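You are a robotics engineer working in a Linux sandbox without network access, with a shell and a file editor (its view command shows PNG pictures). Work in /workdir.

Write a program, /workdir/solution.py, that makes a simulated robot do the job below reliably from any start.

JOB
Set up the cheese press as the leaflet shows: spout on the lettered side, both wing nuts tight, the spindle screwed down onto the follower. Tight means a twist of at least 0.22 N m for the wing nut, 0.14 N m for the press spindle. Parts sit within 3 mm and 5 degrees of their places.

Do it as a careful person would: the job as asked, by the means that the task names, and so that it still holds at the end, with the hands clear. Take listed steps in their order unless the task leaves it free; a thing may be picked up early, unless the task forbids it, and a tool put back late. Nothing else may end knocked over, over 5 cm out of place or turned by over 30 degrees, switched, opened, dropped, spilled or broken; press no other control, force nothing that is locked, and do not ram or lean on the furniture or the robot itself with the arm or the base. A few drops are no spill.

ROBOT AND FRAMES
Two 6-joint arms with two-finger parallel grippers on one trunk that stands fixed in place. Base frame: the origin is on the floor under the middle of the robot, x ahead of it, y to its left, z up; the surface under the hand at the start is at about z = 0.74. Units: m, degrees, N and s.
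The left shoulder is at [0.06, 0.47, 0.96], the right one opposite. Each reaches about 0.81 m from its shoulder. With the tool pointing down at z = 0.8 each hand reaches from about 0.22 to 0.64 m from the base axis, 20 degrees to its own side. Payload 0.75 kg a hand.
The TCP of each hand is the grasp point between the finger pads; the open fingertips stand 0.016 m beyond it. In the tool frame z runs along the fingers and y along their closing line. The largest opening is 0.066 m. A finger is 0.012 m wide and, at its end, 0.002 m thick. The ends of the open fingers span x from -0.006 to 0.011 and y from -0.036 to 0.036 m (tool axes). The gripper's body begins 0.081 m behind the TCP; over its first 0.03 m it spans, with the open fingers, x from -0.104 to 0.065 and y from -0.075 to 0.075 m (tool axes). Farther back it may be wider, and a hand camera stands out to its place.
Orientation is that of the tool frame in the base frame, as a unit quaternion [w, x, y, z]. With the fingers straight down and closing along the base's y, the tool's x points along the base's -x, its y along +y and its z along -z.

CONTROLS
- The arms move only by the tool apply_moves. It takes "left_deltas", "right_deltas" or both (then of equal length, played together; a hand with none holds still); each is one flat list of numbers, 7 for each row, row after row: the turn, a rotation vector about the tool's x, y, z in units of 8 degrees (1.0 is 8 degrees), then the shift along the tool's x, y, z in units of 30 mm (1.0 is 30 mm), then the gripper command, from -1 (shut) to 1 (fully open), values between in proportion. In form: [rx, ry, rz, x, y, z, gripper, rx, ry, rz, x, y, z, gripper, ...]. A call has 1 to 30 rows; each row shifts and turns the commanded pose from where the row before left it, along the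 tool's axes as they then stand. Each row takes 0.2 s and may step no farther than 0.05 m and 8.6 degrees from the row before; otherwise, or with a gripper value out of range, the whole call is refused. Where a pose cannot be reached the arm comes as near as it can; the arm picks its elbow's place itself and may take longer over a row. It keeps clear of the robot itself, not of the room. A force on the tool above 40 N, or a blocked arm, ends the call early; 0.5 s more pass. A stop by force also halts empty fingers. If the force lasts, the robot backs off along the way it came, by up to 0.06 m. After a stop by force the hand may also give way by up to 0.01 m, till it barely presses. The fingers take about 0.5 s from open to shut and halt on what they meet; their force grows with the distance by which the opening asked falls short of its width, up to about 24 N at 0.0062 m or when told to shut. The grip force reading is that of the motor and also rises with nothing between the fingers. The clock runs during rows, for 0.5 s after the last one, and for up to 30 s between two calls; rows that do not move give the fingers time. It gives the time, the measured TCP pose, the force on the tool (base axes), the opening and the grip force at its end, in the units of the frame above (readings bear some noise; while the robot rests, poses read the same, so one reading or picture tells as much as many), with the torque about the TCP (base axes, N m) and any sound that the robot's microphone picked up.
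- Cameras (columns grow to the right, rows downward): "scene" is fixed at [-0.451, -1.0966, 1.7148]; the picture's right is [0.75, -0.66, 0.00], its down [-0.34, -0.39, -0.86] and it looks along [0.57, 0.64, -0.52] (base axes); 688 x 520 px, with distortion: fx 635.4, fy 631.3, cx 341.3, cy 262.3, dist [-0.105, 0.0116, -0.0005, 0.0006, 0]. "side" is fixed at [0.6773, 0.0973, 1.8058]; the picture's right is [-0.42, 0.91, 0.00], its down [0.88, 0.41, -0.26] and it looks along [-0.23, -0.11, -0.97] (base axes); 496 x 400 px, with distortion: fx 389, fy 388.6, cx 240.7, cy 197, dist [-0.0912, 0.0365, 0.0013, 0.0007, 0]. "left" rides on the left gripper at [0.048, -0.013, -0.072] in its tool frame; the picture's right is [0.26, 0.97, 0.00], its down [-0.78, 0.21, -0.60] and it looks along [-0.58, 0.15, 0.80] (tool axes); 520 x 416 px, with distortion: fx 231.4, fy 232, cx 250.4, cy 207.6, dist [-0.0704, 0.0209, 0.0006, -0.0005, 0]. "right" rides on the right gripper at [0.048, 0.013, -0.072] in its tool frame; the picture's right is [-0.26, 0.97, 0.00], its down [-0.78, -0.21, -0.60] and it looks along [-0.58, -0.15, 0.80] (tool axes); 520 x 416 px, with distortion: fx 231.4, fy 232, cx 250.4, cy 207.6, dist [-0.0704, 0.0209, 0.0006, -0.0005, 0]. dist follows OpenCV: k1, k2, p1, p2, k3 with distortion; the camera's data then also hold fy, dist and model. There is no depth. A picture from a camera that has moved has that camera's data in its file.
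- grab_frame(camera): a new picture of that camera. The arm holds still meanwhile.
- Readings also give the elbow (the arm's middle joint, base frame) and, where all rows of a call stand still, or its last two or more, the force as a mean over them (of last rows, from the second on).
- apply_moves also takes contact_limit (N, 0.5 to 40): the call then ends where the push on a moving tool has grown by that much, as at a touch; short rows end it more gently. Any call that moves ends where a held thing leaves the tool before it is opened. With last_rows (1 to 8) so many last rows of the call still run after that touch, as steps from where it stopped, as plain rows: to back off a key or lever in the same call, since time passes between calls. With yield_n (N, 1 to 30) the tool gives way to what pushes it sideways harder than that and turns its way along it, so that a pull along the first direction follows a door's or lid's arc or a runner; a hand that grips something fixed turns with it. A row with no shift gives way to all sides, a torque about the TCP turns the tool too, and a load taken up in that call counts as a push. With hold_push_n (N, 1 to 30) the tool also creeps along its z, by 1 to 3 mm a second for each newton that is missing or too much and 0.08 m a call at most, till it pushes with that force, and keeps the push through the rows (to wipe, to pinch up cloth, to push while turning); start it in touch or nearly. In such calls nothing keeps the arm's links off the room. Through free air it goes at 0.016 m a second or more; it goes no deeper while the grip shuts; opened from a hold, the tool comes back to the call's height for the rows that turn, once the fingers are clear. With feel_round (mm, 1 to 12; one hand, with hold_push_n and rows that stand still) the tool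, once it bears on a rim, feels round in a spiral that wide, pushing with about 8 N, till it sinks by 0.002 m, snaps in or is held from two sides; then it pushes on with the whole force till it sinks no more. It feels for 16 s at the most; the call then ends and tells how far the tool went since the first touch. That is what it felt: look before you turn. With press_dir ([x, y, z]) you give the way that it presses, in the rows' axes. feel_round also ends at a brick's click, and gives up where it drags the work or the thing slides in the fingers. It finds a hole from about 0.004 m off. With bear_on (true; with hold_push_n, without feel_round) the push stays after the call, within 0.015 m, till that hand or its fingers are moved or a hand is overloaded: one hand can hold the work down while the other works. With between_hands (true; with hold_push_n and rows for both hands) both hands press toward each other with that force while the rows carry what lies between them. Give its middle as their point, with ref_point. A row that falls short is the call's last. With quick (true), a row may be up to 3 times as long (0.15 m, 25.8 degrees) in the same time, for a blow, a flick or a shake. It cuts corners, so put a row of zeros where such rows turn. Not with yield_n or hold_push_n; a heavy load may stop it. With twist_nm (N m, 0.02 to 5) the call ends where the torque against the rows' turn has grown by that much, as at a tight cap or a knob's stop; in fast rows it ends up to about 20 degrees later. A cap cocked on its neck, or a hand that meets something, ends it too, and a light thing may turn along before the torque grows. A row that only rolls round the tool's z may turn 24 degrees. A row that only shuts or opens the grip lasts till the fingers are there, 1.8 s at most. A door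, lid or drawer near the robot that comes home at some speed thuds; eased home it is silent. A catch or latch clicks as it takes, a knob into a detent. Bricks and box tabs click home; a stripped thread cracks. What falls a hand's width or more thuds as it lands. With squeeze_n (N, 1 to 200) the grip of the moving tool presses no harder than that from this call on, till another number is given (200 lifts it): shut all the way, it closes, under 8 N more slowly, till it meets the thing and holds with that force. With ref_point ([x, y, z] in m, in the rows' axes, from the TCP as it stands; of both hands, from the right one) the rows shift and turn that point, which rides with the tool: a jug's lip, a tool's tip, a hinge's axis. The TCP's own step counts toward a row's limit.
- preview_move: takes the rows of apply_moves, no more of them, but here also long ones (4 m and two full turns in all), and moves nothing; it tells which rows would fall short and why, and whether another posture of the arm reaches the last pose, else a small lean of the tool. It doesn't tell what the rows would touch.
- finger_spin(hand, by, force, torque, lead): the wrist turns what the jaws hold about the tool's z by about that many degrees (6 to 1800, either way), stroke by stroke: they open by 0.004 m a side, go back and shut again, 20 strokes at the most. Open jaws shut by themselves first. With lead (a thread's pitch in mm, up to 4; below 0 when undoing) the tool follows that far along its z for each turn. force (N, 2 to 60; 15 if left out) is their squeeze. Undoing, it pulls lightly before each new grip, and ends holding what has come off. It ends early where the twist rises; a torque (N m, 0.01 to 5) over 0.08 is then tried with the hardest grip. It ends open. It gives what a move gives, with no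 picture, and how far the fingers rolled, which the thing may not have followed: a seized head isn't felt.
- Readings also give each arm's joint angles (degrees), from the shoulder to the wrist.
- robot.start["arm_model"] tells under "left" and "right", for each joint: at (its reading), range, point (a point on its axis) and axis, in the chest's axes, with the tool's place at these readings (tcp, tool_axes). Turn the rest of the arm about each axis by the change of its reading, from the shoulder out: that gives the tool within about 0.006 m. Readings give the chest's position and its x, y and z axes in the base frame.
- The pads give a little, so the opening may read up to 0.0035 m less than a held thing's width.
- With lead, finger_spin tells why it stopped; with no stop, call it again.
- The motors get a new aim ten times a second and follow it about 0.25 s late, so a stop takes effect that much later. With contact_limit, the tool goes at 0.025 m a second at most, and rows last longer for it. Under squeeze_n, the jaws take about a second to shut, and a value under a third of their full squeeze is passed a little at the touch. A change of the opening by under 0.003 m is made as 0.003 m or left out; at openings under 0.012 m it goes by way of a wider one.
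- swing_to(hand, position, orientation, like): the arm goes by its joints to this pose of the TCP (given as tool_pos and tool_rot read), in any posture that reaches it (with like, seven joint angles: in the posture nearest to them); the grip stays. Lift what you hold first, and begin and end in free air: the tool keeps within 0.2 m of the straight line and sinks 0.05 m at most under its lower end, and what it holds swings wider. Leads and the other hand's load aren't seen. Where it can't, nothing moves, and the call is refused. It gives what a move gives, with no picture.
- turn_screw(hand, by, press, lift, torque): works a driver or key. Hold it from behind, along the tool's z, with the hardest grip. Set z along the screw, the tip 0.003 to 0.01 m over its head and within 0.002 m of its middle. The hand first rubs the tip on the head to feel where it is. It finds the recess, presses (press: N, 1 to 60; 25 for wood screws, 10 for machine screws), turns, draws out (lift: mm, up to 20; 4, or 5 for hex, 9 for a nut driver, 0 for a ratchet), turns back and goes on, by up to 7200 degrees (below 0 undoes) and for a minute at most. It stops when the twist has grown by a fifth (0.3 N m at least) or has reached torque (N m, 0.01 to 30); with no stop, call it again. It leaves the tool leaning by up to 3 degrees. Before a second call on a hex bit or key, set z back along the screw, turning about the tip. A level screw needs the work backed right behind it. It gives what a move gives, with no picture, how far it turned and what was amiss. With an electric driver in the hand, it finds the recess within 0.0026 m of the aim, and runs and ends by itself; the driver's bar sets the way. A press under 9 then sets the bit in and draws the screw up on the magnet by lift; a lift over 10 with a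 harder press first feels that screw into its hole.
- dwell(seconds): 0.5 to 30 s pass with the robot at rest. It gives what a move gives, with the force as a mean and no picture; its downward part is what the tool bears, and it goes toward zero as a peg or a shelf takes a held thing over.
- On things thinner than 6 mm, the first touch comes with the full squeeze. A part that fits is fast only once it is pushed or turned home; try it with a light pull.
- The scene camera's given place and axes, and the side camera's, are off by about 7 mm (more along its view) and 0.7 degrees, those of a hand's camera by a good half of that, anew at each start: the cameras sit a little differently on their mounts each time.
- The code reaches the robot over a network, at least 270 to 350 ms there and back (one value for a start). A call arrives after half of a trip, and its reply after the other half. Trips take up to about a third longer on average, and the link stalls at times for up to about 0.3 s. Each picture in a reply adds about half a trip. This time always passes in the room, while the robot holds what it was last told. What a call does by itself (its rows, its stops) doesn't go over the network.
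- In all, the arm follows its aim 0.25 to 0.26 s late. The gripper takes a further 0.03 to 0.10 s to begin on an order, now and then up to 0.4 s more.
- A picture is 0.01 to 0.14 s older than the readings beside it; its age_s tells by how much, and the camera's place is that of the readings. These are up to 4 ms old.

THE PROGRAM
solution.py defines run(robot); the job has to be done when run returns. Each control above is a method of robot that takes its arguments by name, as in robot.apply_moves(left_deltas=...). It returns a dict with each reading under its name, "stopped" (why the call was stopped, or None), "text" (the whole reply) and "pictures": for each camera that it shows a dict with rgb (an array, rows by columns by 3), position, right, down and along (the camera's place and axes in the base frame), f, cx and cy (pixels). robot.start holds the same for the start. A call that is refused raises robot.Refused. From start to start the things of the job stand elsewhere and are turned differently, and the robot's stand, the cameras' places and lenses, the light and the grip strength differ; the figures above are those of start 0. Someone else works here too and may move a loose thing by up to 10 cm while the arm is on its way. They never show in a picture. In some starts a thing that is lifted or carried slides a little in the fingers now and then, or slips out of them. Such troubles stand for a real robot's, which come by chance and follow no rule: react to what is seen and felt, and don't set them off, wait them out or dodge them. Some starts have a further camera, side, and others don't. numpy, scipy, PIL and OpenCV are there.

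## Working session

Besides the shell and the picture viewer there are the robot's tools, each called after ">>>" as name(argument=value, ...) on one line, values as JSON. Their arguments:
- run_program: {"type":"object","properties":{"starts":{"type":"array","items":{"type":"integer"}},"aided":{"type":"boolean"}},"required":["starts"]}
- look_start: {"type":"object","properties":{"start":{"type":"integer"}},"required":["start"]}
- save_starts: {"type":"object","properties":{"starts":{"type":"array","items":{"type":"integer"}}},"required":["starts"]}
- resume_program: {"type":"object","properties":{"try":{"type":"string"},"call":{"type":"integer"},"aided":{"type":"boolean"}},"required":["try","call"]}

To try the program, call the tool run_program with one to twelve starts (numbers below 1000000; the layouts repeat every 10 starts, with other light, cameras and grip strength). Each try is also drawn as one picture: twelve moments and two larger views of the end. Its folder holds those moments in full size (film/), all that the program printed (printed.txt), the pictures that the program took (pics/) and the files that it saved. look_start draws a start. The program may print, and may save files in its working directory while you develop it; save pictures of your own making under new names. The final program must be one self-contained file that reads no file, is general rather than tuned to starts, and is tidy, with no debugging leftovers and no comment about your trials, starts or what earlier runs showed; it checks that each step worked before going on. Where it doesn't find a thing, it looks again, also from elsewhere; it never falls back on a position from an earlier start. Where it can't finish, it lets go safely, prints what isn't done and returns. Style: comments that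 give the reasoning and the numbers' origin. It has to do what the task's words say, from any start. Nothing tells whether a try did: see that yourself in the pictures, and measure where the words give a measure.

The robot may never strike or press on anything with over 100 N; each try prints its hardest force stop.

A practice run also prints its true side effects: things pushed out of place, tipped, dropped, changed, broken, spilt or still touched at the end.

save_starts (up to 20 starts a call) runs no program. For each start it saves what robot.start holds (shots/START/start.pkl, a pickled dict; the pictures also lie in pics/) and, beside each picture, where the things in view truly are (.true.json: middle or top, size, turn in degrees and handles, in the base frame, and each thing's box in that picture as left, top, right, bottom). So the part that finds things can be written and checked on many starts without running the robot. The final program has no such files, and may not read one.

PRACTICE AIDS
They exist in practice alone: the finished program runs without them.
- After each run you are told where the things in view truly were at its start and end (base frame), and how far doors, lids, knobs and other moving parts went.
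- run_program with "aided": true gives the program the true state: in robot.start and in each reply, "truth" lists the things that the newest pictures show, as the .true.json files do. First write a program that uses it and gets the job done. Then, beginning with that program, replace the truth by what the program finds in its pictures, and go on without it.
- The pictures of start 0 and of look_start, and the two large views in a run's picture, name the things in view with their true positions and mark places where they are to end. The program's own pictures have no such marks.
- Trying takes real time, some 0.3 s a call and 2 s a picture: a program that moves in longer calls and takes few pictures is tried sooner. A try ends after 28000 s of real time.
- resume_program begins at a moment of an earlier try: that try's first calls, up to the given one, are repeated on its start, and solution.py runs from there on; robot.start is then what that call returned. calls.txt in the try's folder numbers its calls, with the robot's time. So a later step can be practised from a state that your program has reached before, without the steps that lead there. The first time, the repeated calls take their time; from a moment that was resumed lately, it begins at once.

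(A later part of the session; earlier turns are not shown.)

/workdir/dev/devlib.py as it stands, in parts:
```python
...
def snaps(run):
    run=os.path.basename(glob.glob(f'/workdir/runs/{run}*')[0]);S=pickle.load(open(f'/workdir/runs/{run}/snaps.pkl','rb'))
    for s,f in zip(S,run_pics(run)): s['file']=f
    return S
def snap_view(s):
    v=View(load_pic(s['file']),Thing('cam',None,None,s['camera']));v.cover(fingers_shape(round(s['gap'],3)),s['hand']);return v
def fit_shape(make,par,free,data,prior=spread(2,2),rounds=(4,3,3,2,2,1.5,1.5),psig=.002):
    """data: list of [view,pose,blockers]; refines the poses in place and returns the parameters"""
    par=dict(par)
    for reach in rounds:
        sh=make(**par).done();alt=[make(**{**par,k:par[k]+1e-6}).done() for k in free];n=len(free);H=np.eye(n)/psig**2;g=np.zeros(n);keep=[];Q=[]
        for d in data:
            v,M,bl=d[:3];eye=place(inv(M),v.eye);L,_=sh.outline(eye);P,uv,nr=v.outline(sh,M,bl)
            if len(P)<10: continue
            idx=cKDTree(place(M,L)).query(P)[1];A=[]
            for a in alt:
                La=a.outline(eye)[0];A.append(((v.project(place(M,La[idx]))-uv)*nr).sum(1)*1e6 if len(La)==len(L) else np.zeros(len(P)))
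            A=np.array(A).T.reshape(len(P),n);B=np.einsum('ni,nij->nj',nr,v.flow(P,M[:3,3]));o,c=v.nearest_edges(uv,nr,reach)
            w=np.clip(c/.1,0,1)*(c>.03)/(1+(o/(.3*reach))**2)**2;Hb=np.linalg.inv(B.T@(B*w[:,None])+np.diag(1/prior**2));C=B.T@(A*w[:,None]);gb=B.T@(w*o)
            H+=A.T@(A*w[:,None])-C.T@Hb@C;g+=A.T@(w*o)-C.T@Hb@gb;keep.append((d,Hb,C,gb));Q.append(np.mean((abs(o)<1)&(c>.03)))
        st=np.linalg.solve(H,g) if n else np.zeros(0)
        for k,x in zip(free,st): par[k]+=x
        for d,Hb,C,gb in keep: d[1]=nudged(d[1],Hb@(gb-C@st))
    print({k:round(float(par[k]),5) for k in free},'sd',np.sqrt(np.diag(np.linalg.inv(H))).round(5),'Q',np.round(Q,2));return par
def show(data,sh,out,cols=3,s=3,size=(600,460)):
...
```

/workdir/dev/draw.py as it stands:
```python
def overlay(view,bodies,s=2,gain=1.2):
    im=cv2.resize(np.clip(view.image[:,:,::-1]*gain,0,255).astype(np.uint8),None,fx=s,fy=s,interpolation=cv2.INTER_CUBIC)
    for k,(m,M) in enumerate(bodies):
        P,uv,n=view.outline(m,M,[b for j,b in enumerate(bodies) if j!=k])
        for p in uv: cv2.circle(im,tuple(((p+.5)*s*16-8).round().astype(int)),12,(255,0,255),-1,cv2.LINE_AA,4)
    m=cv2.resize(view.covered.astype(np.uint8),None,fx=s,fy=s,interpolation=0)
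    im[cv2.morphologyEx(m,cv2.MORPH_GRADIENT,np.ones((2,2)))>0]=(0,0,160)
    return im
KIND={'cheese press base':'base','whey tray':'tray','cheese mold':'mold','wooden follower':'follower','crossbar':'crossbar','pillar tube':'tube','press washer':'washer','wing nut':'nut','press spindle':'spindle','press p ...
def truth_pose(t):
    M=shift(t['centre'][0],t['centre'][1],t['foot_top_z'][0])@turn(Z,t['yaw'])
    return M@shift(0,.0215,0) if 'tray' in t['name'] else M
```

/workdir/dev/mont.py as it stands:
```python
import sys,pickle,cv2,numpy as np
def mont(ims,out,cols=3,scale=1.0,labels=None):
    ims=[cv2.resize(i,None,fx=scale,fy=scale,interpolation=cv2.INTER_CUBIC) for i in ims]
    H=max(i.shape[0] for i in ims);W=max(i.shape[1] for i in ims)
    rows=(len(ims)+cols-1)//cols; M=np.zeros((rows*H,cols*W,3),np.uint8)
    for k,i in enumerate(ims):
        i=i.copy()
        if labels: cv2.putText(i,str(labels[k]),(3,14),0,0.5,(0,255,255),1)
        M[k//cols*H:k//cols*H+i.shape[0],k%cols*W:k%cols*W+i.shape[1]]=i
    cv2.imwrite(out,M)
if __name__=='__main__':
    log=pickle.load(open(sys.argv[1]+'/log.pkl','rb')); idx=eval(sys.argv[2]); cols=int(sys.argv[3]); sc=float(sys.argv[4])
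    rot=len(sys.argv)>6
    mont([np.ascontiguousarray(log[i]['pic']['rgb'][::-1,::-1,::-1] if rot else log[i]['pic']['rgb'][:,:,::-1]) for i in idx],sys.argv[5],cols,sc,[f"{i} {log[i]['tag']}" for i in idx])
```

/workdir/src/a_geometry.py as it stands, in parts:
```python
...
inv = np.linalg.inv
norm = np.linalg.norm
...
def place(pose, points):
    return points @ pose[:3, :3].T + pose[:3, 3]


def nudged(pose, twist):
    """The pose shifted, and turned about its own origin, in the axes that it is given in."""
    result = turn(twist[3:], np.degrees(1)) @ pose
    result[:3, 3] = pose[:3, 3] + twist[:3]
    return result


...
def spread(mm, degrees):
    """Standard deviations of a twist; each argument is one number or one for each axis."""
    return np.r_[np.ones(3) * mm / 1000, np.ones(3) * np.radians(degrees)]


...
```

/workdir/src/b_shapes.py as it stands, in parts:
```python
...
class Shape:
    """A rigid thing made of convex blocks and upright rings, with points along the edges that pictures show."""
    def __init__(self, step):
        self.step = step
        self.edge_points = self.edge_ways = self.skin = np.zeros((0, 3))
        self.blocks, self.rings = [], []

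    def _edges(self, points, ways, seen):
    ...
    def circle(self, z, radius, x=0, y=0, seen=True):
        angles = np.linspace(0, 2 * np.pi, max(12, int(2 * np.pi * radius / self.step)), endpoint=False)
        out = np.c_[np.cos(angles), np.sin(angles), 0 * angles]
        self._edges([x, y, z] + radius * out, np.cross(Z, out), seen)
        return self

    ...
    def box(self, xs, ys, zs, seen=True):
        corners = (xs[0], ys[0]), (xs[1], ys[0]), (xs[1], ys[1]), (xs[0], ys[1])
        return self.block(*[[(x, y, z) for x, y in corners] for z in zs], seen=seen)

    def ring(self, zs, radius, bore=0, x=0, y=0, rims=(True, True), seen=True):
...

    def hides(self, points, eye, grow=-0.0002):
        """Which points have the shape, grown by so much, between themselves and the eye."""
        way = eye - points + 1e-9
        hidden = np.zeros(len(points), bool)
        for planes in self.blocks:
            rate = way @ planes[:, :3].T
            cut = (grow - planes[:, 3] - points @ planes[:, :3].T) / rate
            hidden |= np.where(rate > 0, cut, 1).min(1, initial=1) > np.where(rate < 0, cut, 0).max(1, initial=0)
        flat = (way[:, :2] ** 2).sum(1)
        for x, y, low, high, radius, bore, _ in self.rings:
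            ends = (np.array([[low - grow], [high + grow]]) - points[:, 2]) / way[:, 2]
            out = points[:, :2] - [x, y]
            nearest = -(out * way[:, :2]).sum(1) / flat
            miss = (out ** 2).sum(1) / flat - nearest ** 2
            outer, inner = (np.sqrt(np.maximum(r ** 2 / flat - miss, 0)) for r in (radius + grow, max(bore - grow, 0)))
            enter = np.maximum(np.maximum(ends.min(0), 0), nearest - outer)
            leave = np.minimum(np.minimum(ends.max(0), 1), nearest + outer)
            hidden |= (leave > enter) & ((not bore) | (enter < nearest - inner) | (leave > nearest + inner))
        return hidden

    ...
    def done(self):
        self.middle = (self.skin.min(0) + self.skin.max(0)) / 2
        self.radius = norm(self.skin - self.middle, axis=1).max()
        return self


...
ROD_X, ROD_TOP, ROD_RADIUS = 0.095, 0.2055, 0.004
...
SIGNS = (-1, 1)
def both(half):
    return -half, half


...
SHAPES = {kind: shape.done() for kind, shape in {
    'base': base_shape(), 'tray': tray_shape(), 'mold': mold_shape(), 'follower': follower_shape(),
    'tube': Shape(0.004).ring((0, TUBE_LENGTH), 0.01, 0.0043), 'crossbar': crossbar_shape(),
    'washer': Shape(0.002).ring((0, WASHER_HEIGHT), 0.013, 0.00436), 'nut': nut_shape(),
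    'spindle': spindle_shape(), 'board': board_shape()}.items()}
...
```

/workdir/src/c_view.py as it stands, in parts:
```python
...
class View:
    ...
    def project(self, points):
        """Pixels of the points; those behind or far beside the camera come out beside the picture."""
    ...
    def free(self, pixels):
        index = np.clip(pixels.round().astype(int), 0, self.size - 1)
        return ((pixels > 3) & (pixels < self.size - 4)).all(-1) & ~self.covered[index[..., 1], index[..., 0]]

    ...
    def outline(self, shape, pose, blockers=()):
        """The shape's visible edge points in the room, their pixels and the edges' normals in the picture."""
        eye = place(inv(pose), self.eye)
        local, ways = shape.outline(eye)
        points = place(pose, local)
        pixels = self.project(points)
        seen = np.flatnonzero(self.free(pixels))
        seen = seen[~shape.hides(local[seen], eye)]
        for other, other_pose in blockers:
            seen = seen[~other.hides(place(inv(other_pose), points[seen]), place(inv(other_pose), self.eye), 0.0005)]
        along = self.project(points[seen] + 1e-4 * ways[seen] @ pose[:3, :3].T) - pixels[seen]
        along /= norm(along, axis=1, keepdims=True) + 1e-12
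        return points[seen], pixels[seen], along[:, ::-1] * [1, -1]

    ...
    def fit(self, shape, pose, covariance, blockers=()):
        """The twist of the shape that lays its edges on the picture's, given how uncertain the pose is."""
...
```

```bash
cd /workdir; python3 - <<'E'
p='/workdir/src/b_shapes.py';s=open(p).read()
s=s.replace("        self.blocks, self.rings = [], []\n","        self.blocks, self.rings, self.rounding = [], [], None\n")
s=s.replace('''    def hides(self, points, eye''','''    def rounded(self, points, ways, eye):
        """Moves the points on the first block's edges to where these show if they are rounded off."""
        if not self.rounding:
            return points
        planes = self.blocks[0]
        out = (abs(points @ planes[:, :3].T + planes[:, 3]) < 1e-6) @ planes[:, :3]
        grazing = np.cross(ways, eye - points)
        grazing *= np.sign((grazing * out).sum(1, keepdims=True)) / norm(grazing, axis=1, keepdims=True)
        shows = np.where((grazing * out).sum(1, keepdims=True) > 1, grazing, out / np.sqrt(2))
        return points + self.rounding * (shows - out) * (norm(out, axis=1, keepdims=True) > 1.2)

    def hides(self, points, eye''')
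open(p,'w').write(s)
p='/workdir/src/c_view.py';s=open(p).read()
s=s.replace("        points = place(pose, local)\n","        points = place(pose, shape.rounded(local, ways, eye))\n")
open(p,'w').write(s)
p='/workdir/dev/devlib.py';s=open(p).read()
s=s.replace("L,_=sh.outline(eye);","L=sh.rounded(*sh.outline(eye),eye);").replace("La=a.outline(eye)[0];","La=a.rounded(*a.outline(eye),eye);")
s+='''def gather(kind,runs,make,every=1,minq=.5,minp=40,test=lambda s,t:True):
    data=[]
    for run in runs:
        for s in snaps(run)[::every]:
            for i,t in enumerate(s['things']):
                if t[0]==kind and s['fits'].get(i,0)>minq and test(s,t):
                    v=snap_view(s);bl=[(SHAPES[o[0]],o[1]) for o in s['things'] if o is not t]
                    f=v.fit(make().done(),t[1],np.diag(spread(1,1)**2),bl);v.maps={}
                    if f.points>minp and f.quality>minq: data.append([v,nudged(t[1],f.twist),bl])
    return data
def defaults(make): return dict(zip(make.__code__.co_varnames,make.__defaults__))
'''
open(p,'w').write(s)
E
cat > dev/f2.py <<'E'
from devlib import *
def make(hx=.12,hy=.08,top=.03,rx=.095,rt=.2055,rr=.004,peg=.0478,pr=.0035,ph=.037,rho=.002,bot=0.):
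    sh=Shape(.005).box(both(hx),both(hy),(bot,top));sh.rounding=rho
    for s in SIGNS:
        sh.ring((top,rt),rr,x=s*rx)
        for o in SIGNS: sh.ring((top,ph),pr,x=s*peg,y=o*peg,rims=(True,False))
    return sh
data=gather('base',('010_start0','010_start5','010_start8'),make,2,.7,100);par=defaults(make)
for k in range(2): par=fit_shape(make,par,['hy','top','rx','rt','rr','peg','pr','rho'],data)
data.sort(key=lambda d:norm(d[0].eye-d[1][:3,3]-[0,0,.1]))
show(data[:24:4],make(**par).done(),'/workdir/v/a.png',3,1.5,(620,620))
E
cd dev; python3 f2.py
```

```text
{'hy': 0.08012, 'top': 0.03027, 'rx': 0.0949, 'rt': 0.2039, 'rr': 0.00395, 'peg': 0.04753, 'pr': 0.00366, 'rho': 0.00258} sd [0.0001 0.0003 0.0001 0.0004 0.     0.0001 0.0001 0.0003] Q [0.98 0.99 0.95 0.93 0.88 0.8  0.94 0.82 0.89 0.87 0.87 0.78 0.95 0.89 0.82 0.82 0.83 0.79 0.95 0.99 0.94 0.88 0.96 0.96 0.95 0.74 0.9  0.91 0.87 0.86 0.91]
{'hy': 0.08009, 'top': 0.03011, 'rx': 0.09487, 'rt': 0.20245, 'rr': 0.00394, 'peg': 0.04753, 'pr': 0.00368, 'rho': 0.00255} sd [0.0001 0.0003 0.0001 0.0003 0.     0.0001 0.0001 0.0003] Q [0.97 0.99 0.97 0.94 0.89 0.77 0.94 0.88 0.91 0.89 0.9  0.84 0.96 0.89 0.85 0.86 0.85 0.83 0.95 0.99 0.94 0.9  0.93 0.96 0.94 0.77 0.89 0.9  0.88 0.88 0.94]
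```

View /workdir/v/a.png

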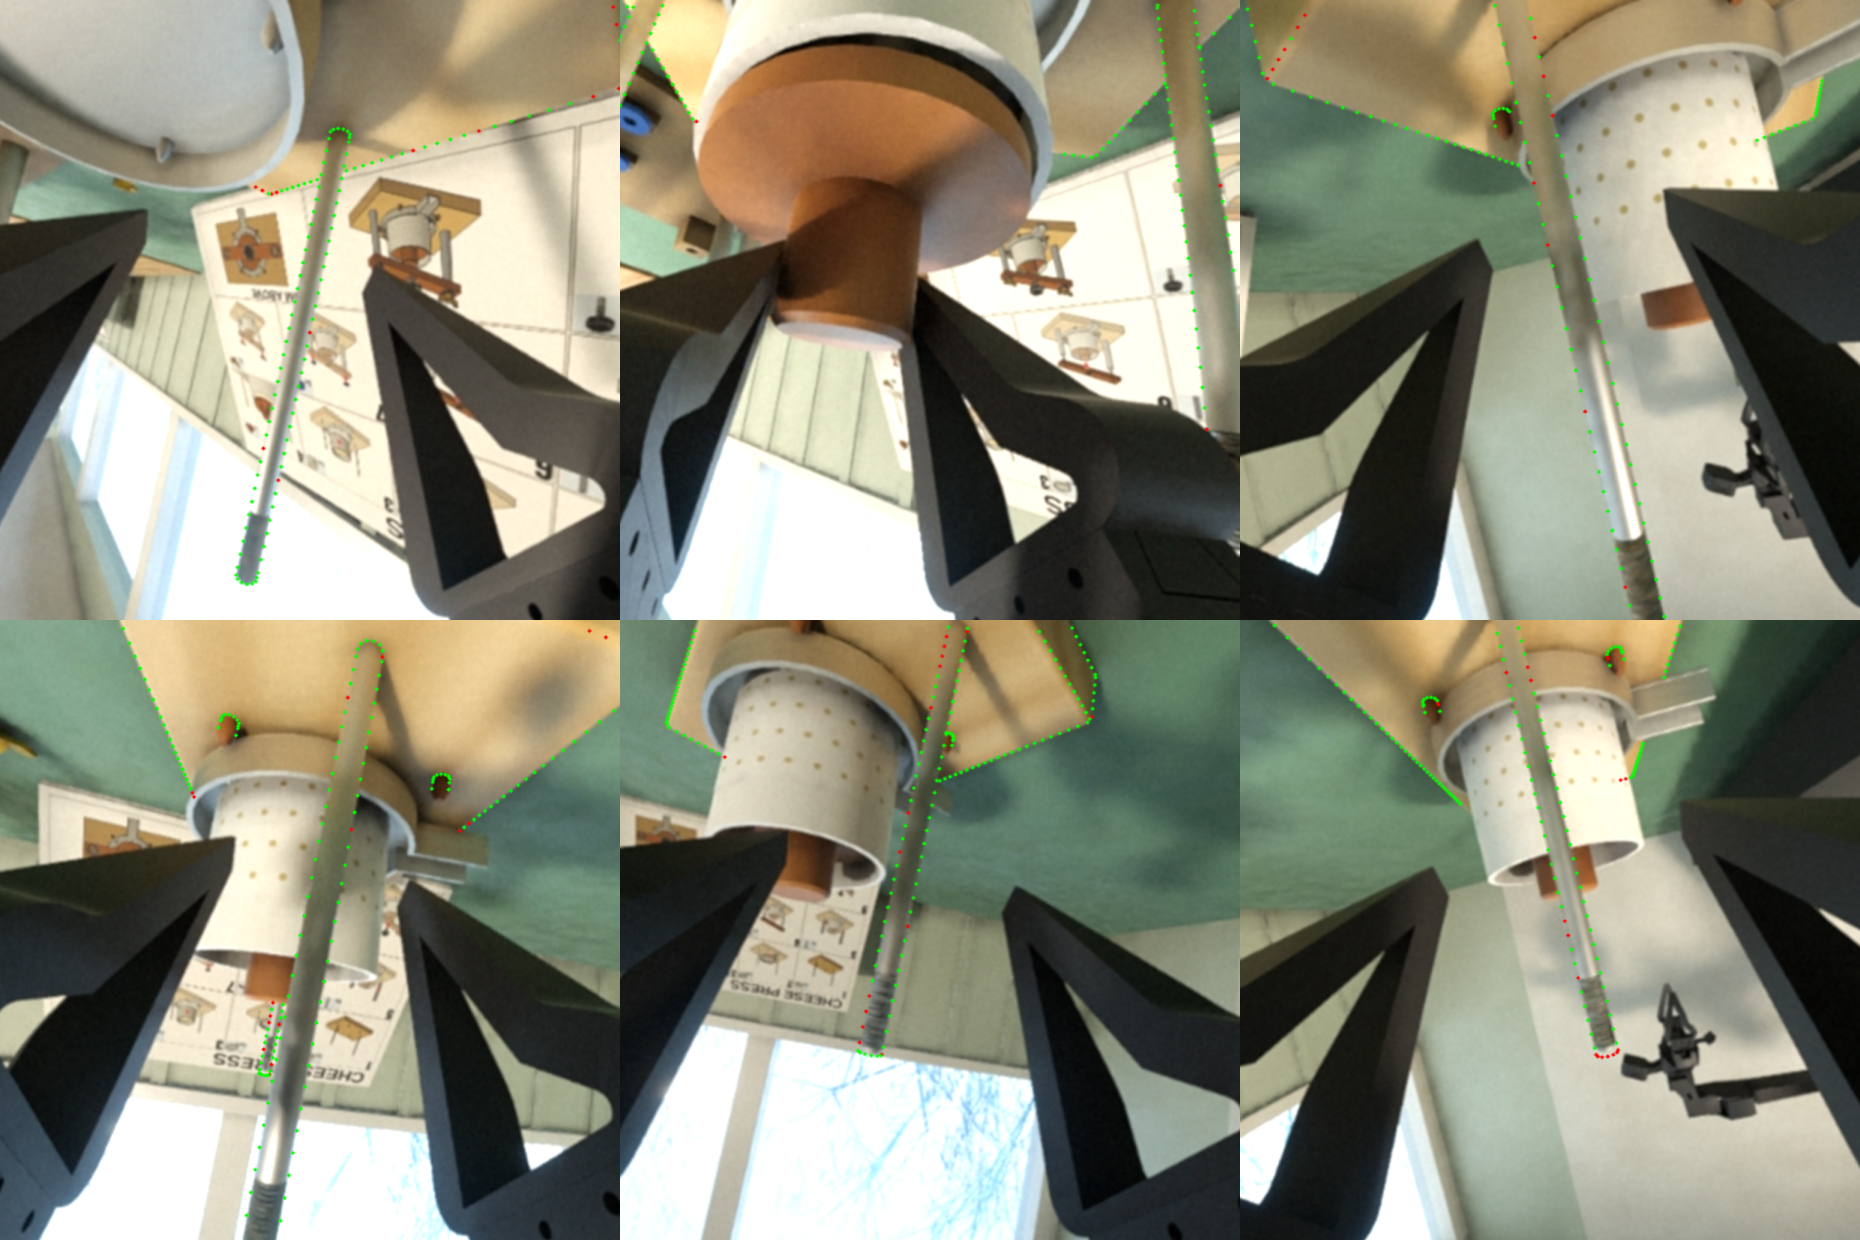

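```bash
cd /workdir; cat > dev/f2.py <<'E'
from devlib import *
def make(rt=.2025,tip=.2055,tr=.003,peg=.0475,pr=.0037,ph=.038,pt=.0435,ptr=.002):
    sh=Shape(.005).box(both(.12),both(.08),(0,.03));sh.rounding=.0025
    for s in SIGNS:
        sh.ring((.03,rt),.004,x=s*.095,rims=(True,False)).ring((rt,tip),tr,x=s*.095,rims=(False,True))
        for o in SIGNS: sh.ring((.03,ph),pr,x=s*peg,y=o*peg,rims=(True,False)).circle(pt,ptr,s*peg,o*peg)
    return sh
data=gather('base',('010_start0','010_start5','010_start8'),make,1,.7,100,lambda s,t:min(norm(place(inv(t[1]),s['camera'][:3,3])-[a*.0475,b*.0475,.03]) for a in SIGNS for b in SIGNS)<.125);par=defaults(make)
for k in range(2): par=fit_shape(make,par,['tip','tr','peg','pr','pt','ptr'],data)
ims=[]
for v,M,bl in data:
  for c in [(a*.0475,b*.0475,.036) for a in SIGNS for b in SIGNS]+[(a*.095,0,.2) for a in SIGNS]:
    W=place(M,np.array([c]));uv=v.project(W)
    if v.free(uv)[0] and norm(W-v.eye)<.11 and not any(o.hides(place(inv(P),W),place(inv(P),v.eye))[0] for o,P in bl):
        im=cv2.resize(np.clip(v.image[:,:,::-1]*1.4,0,255).astype(np.uint8),None,fx=4,fy=4,interpolation=cv2.INTER_CUBIC)
        for p in v.outline(make(**par).done(),M,bl)[1]: cv2.circle(im,tuple(((p+.5)*4*16-8).round().astype(int)),18,(0,255,0),-1,cv2.LINE_AA,4)
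        ims.append(cv2.getRectSubPix(im,(240,240),tuple(uv[0]*4)))
mont(ims[::max(1,len(ims)//14)][:14],'/workdir/v/a.png',7)
def mold(R=.048,r=.0448,top=.085,curd=.058):
    return Shape(0.005).ring((curd, top), R, r, rims=(False, True)).ring((0, curd), R, rims=(True, False)).circle(curd,r-.0003)
data=gather('mold',('010_start0','010_start5','010_start8'),mold,2,.7,60);par=defaults(mold)
for k in range(2): par=fit_shape(mold,par,['r','top','curd'],data)
def fol(R=.0435,h=.009,r=.018,top=.043):
    return Shape(0.004).ring((0, h), R).ring((h, top), r)
data=gather('follower',('010_start5','010_start8'),fol,1,.6,60,lambda s,t:norm(s['camera'][:3,3]-t[1][:3,3])<.2);par=defaults(fol)
for k in range(2): par=fit_shape(fol,par,['h','r','top'],data)
show(data[::len(data)//6][:6],fol(**par).done(),'/workdir/v/b.png',3,2,(500,400))
def bar(hy=.017,h=.02,hr=.0045,cr=.0067,br=.011,rho=.0005):
    sh=Shape(0.004).box(both(0.115), both(hy), (0, h));sh.rounding=rho
    for x, radius in ((-ROD_X, hr), (ROD_X, hr), (0, cr), (0, br)): sh.circle(h, radius, x)
    return sh
data=gather('crossbar',('010_start0','010_start5','010_start8'),bar,1,.6,60,lambda s,t:norm(s['camera'][:3,3]-t[1][:3,3])<.3);par=defaults(bar)
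for k in range(2): par=fit_shape(bar,par,['hy','h','hr','cr','br','rho'],data)
E
cd dev; python3 f2.py | cut -c1-260
```

```text
{'tip': 0.20387, 'tr': 0.00325, 'peg': 0.04653, 'pr': 0.00458, 'pt': 0.04223, 'ptr': 0.00209} sd [0.001  0.0006 0.0008 0.001  0.0008 0.0011] Q [0.85 0.85]
{'tip': 0.20384, 'tr': 0.00326, 'peg': 0.04651, 'pr': 0.00465, 'pt': 0.04195, 'ptr': 0.00093} sd [0.001  0.0006 0.0006 0.0009 0.0015 0.0014] Q [0.9  0.87]Traceback (most recent call last):
  File "/workdir/dev/f2.py", line 18, in <module>
    mont(ims[::max(1,len(ims)//14)][:14],'/workdir/v/a.png',7)
    ~~~~^^^^^^^^^^^^^^^^^^^^^^^^^^^^^^^^^^^^^^^^^^^^^^^^^^^^^^
  File "/workdir/dev/mont.py", line 4, in mont
    H=max(i.shape[0] for i in ims);W=max(i.shape[1] for i in ims)
ValueError: max() iterable argument is empty
```

View /workdir/v/a.png

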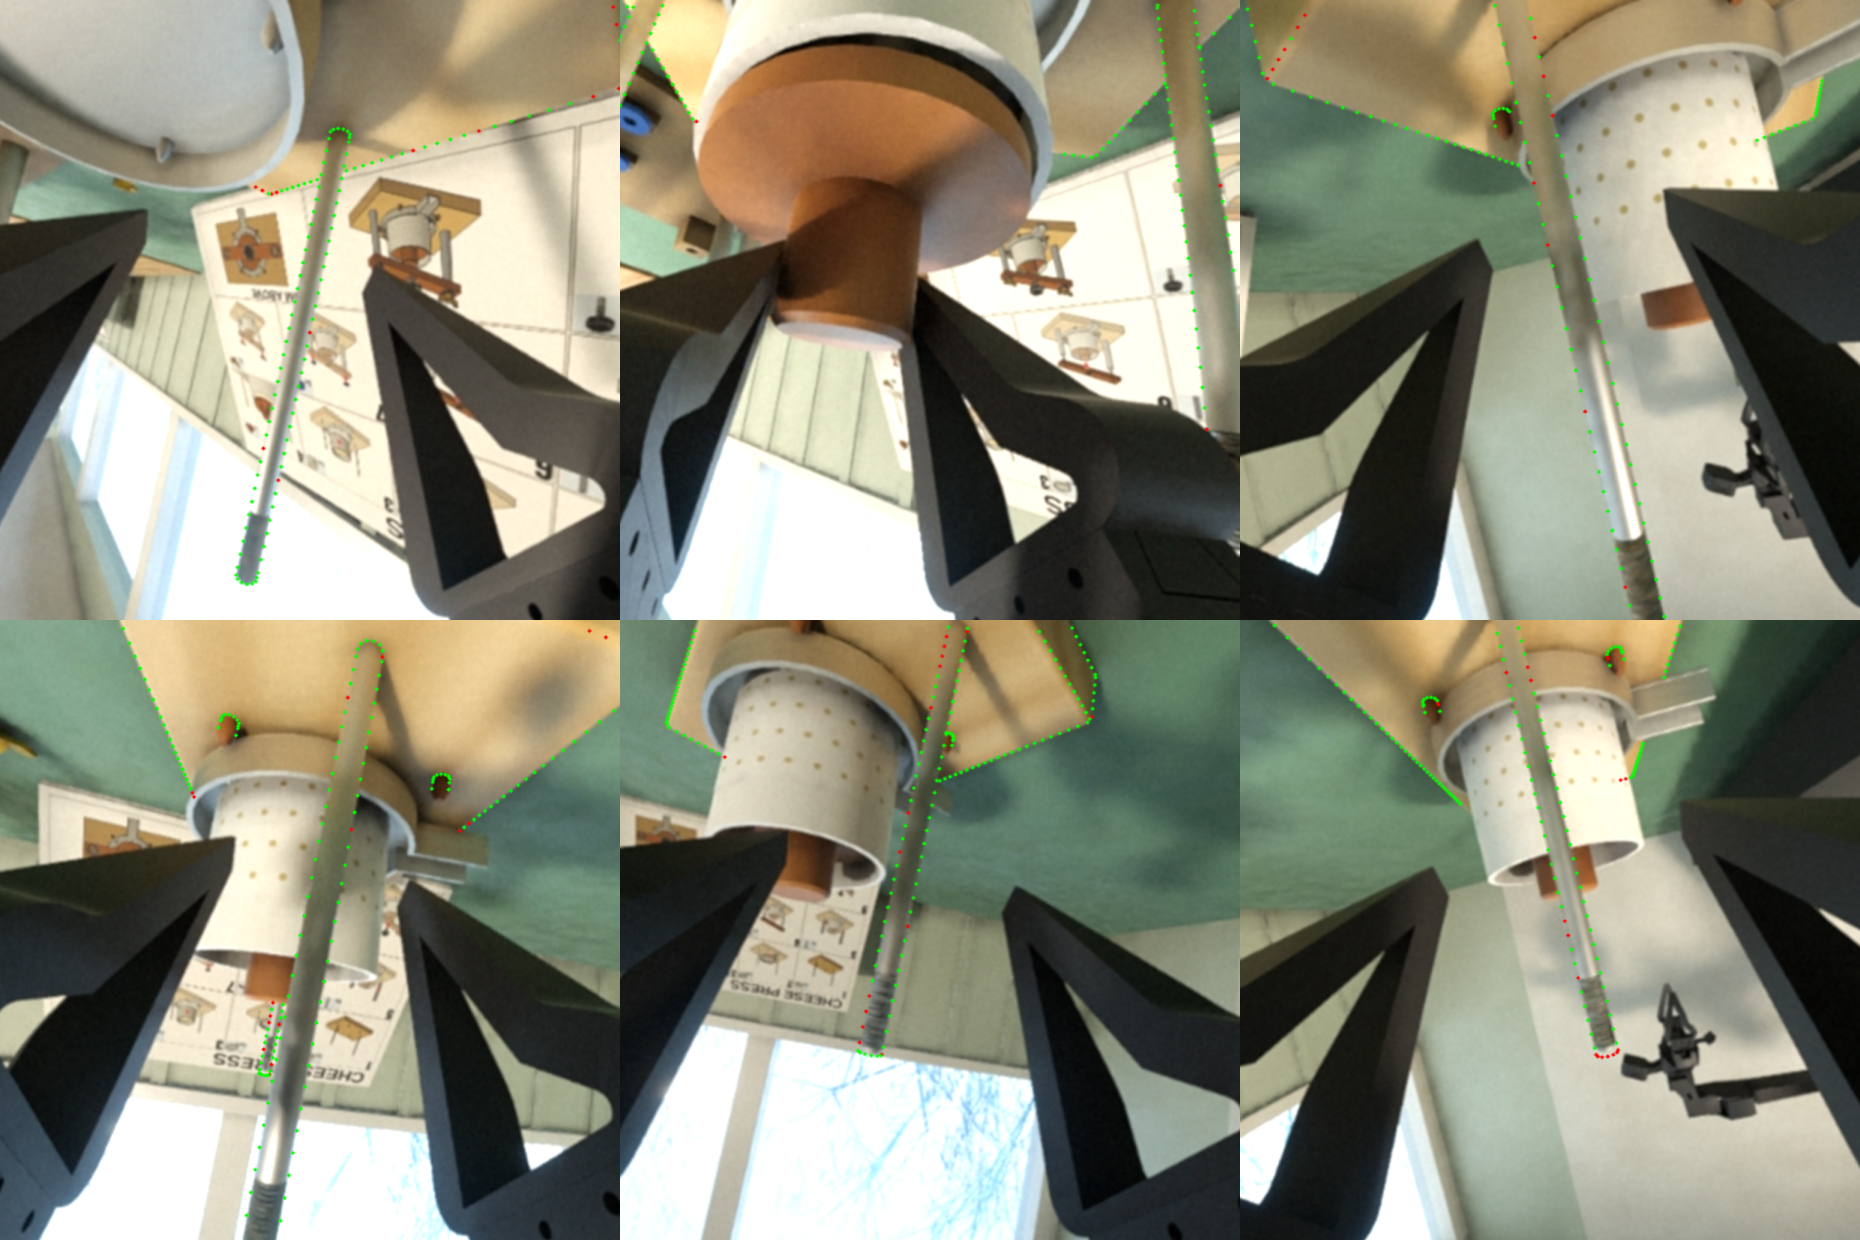

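View /workdir/v/b.png

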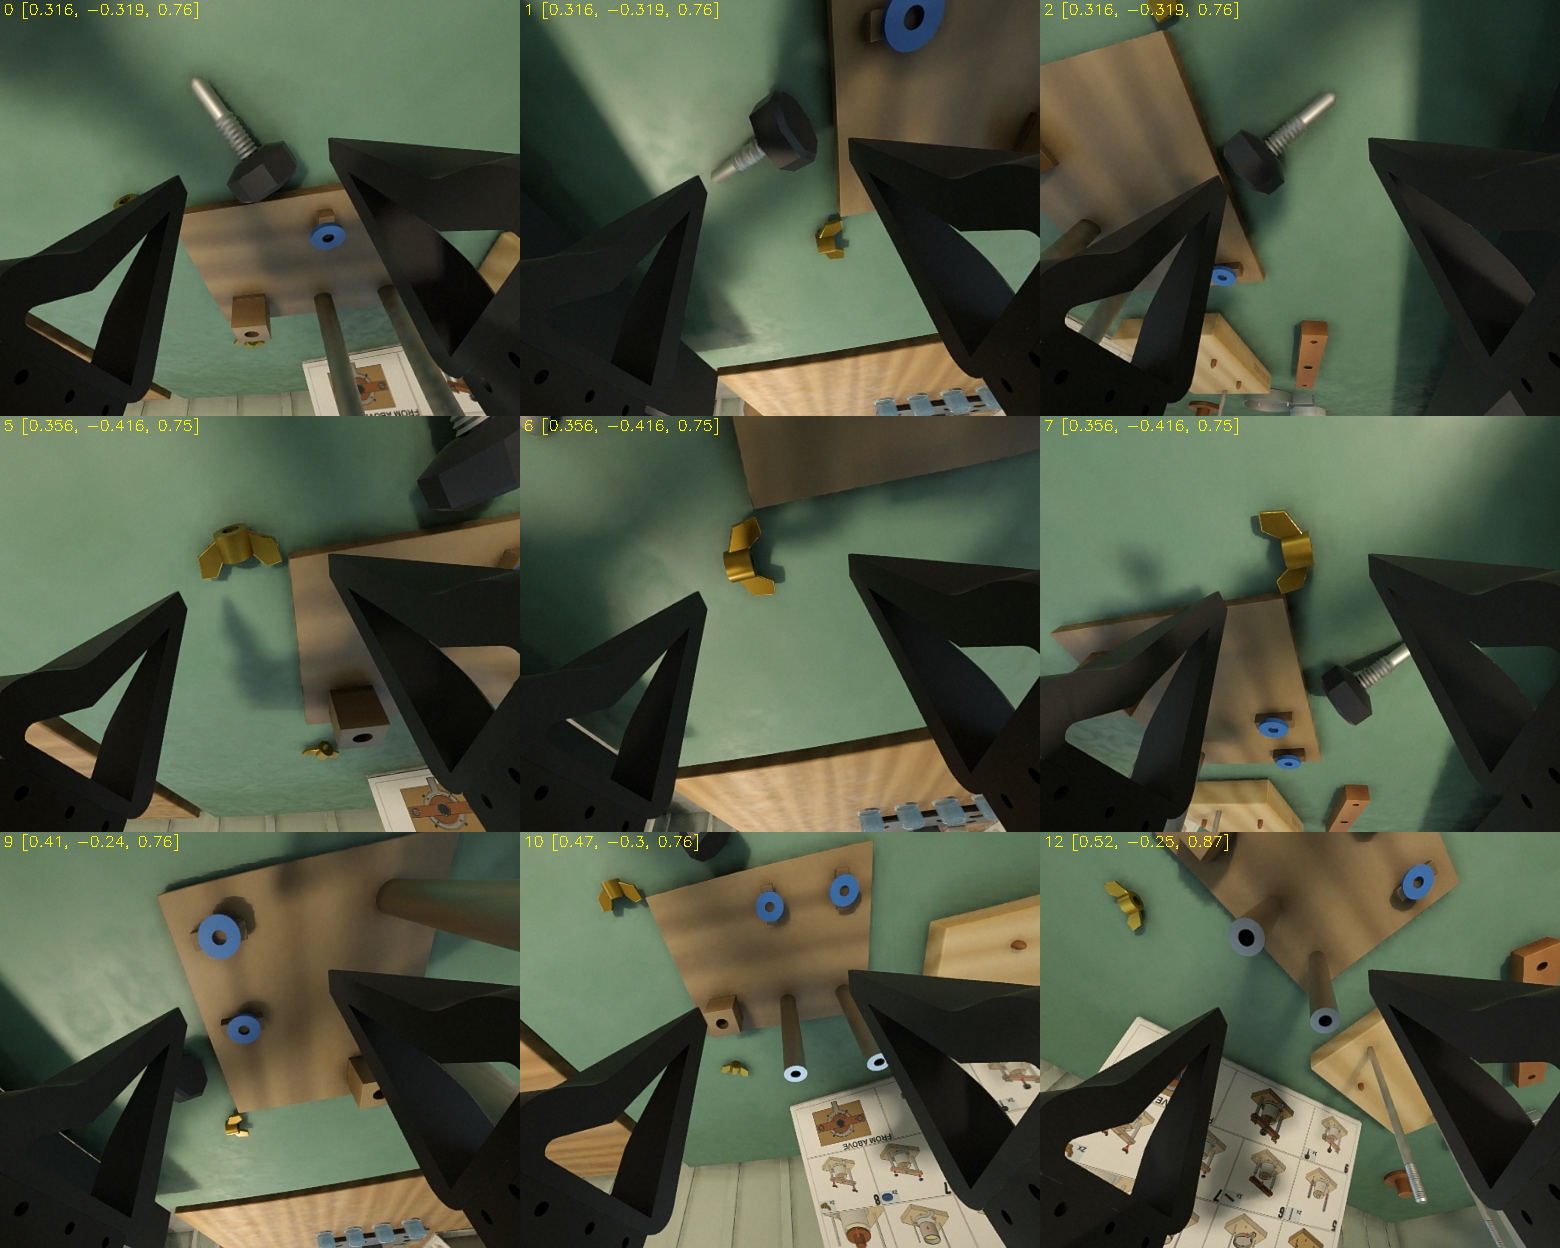

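```bash
cd /workdir/dev; sed -i 's/<\.125);par/<.17);par/; s/norm(W-v.eye)<.11/norm(W-v.eye)<.15/' f2.py; python3 f2.py 2>&1 | cut -c1-200 && python3 -c "
import cv2,numpy as np
a=cv2.imread('/workdir/v/a.png');b=cv2.imread('/workdir/v/b.png');W=max(a.shape[1],b.shape[1])
cv2.imwrite('/workdir/v/c.png',np.vstack([np.pad(x,((0,0),(0,W-x.shape[1]),(0,0))) for x in(a,b)]))"
```

```text
{'tip': 0.20457, 'tr': 0.00319, 'peg': 0.04752, 'pr': 0.00383, 'pt': 0.0431, 'ptr': 0.00197} sd [0.0006 0.0004 0.0001 0.0001 0.0001 0.0001] Q [0.84 0.84 0.8  0.79 0.83 0.8  0.77 0.84 0.87 0.8  0.85 0.
{'tip': 0.20446, 'tr': 0.00318, 'peg': 0.04752, 'pr': 0.00383, 'pt': 0.04293, 'ptr': 0.00191} sd [0.0006 0.0004 0.0001 0.0001 0.0001 0.0001] Q [0.84 0.83 0.81 0.8  0.83 0.81 0.78 0.84 0.89 0.81 0.85 0
{'r': 0.04484, 'top': 0.08336, 'curd': 0.05676} sd [0.0001 0.0003 0.0003] Q [0.95 0.96 0.89 0.87 0.81 0.92 0.95 0.96]
{'r': 0.04484, 'top': 0.08335, 'curd': 0.05676} sd [0.0001 0.0003 0.0003] Q [0.95 0.97 0.88 0.88 0.78 0.92 0.95 0.96]
{'h': 0.00803, 'r': 0.01782, 'top': 0.04243} sd [0.0001 0.     0.0001] Q [0.91 0.81 0.94 0.84 0.85 0.8  0.89 0.85 0.9  0.91 0.86]
{'h': 0.00803, 'r': 0.01781, 'top': 0.04246} sd [0.0001 0.     0.0001] Q [0.91 0.8  0.93 0.85 0.84 0.78 0.89 0.85 0.91 0.91 0.86]
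{'hy': 0.017, 'h': 0.01965, 'hr': 0.0045, 'cr': 0.00686, 'br': 0.01097, 'rho': 3e-05} sd [0.002  0.0002 0.0001 0.0001 0.0001 0.0002] Q [0.99 0.99 1.   1.   1.   1.   0.99 0.99 1.   0.99 1.   0.99 1.  
{'hy': 0.017, 'h': 0.01967, 'hr': 0.0045, 'cr': 0.00686, 'br': 0.01098, 'rho': -2e-05} sd [0.002  0.0002 0.0001 0.0001 0.0001 0.0002] Q [0.99 0.99 1.   1.   1.   1.   0.99 0.99 1.   0.99 1.   1.   1. 
```

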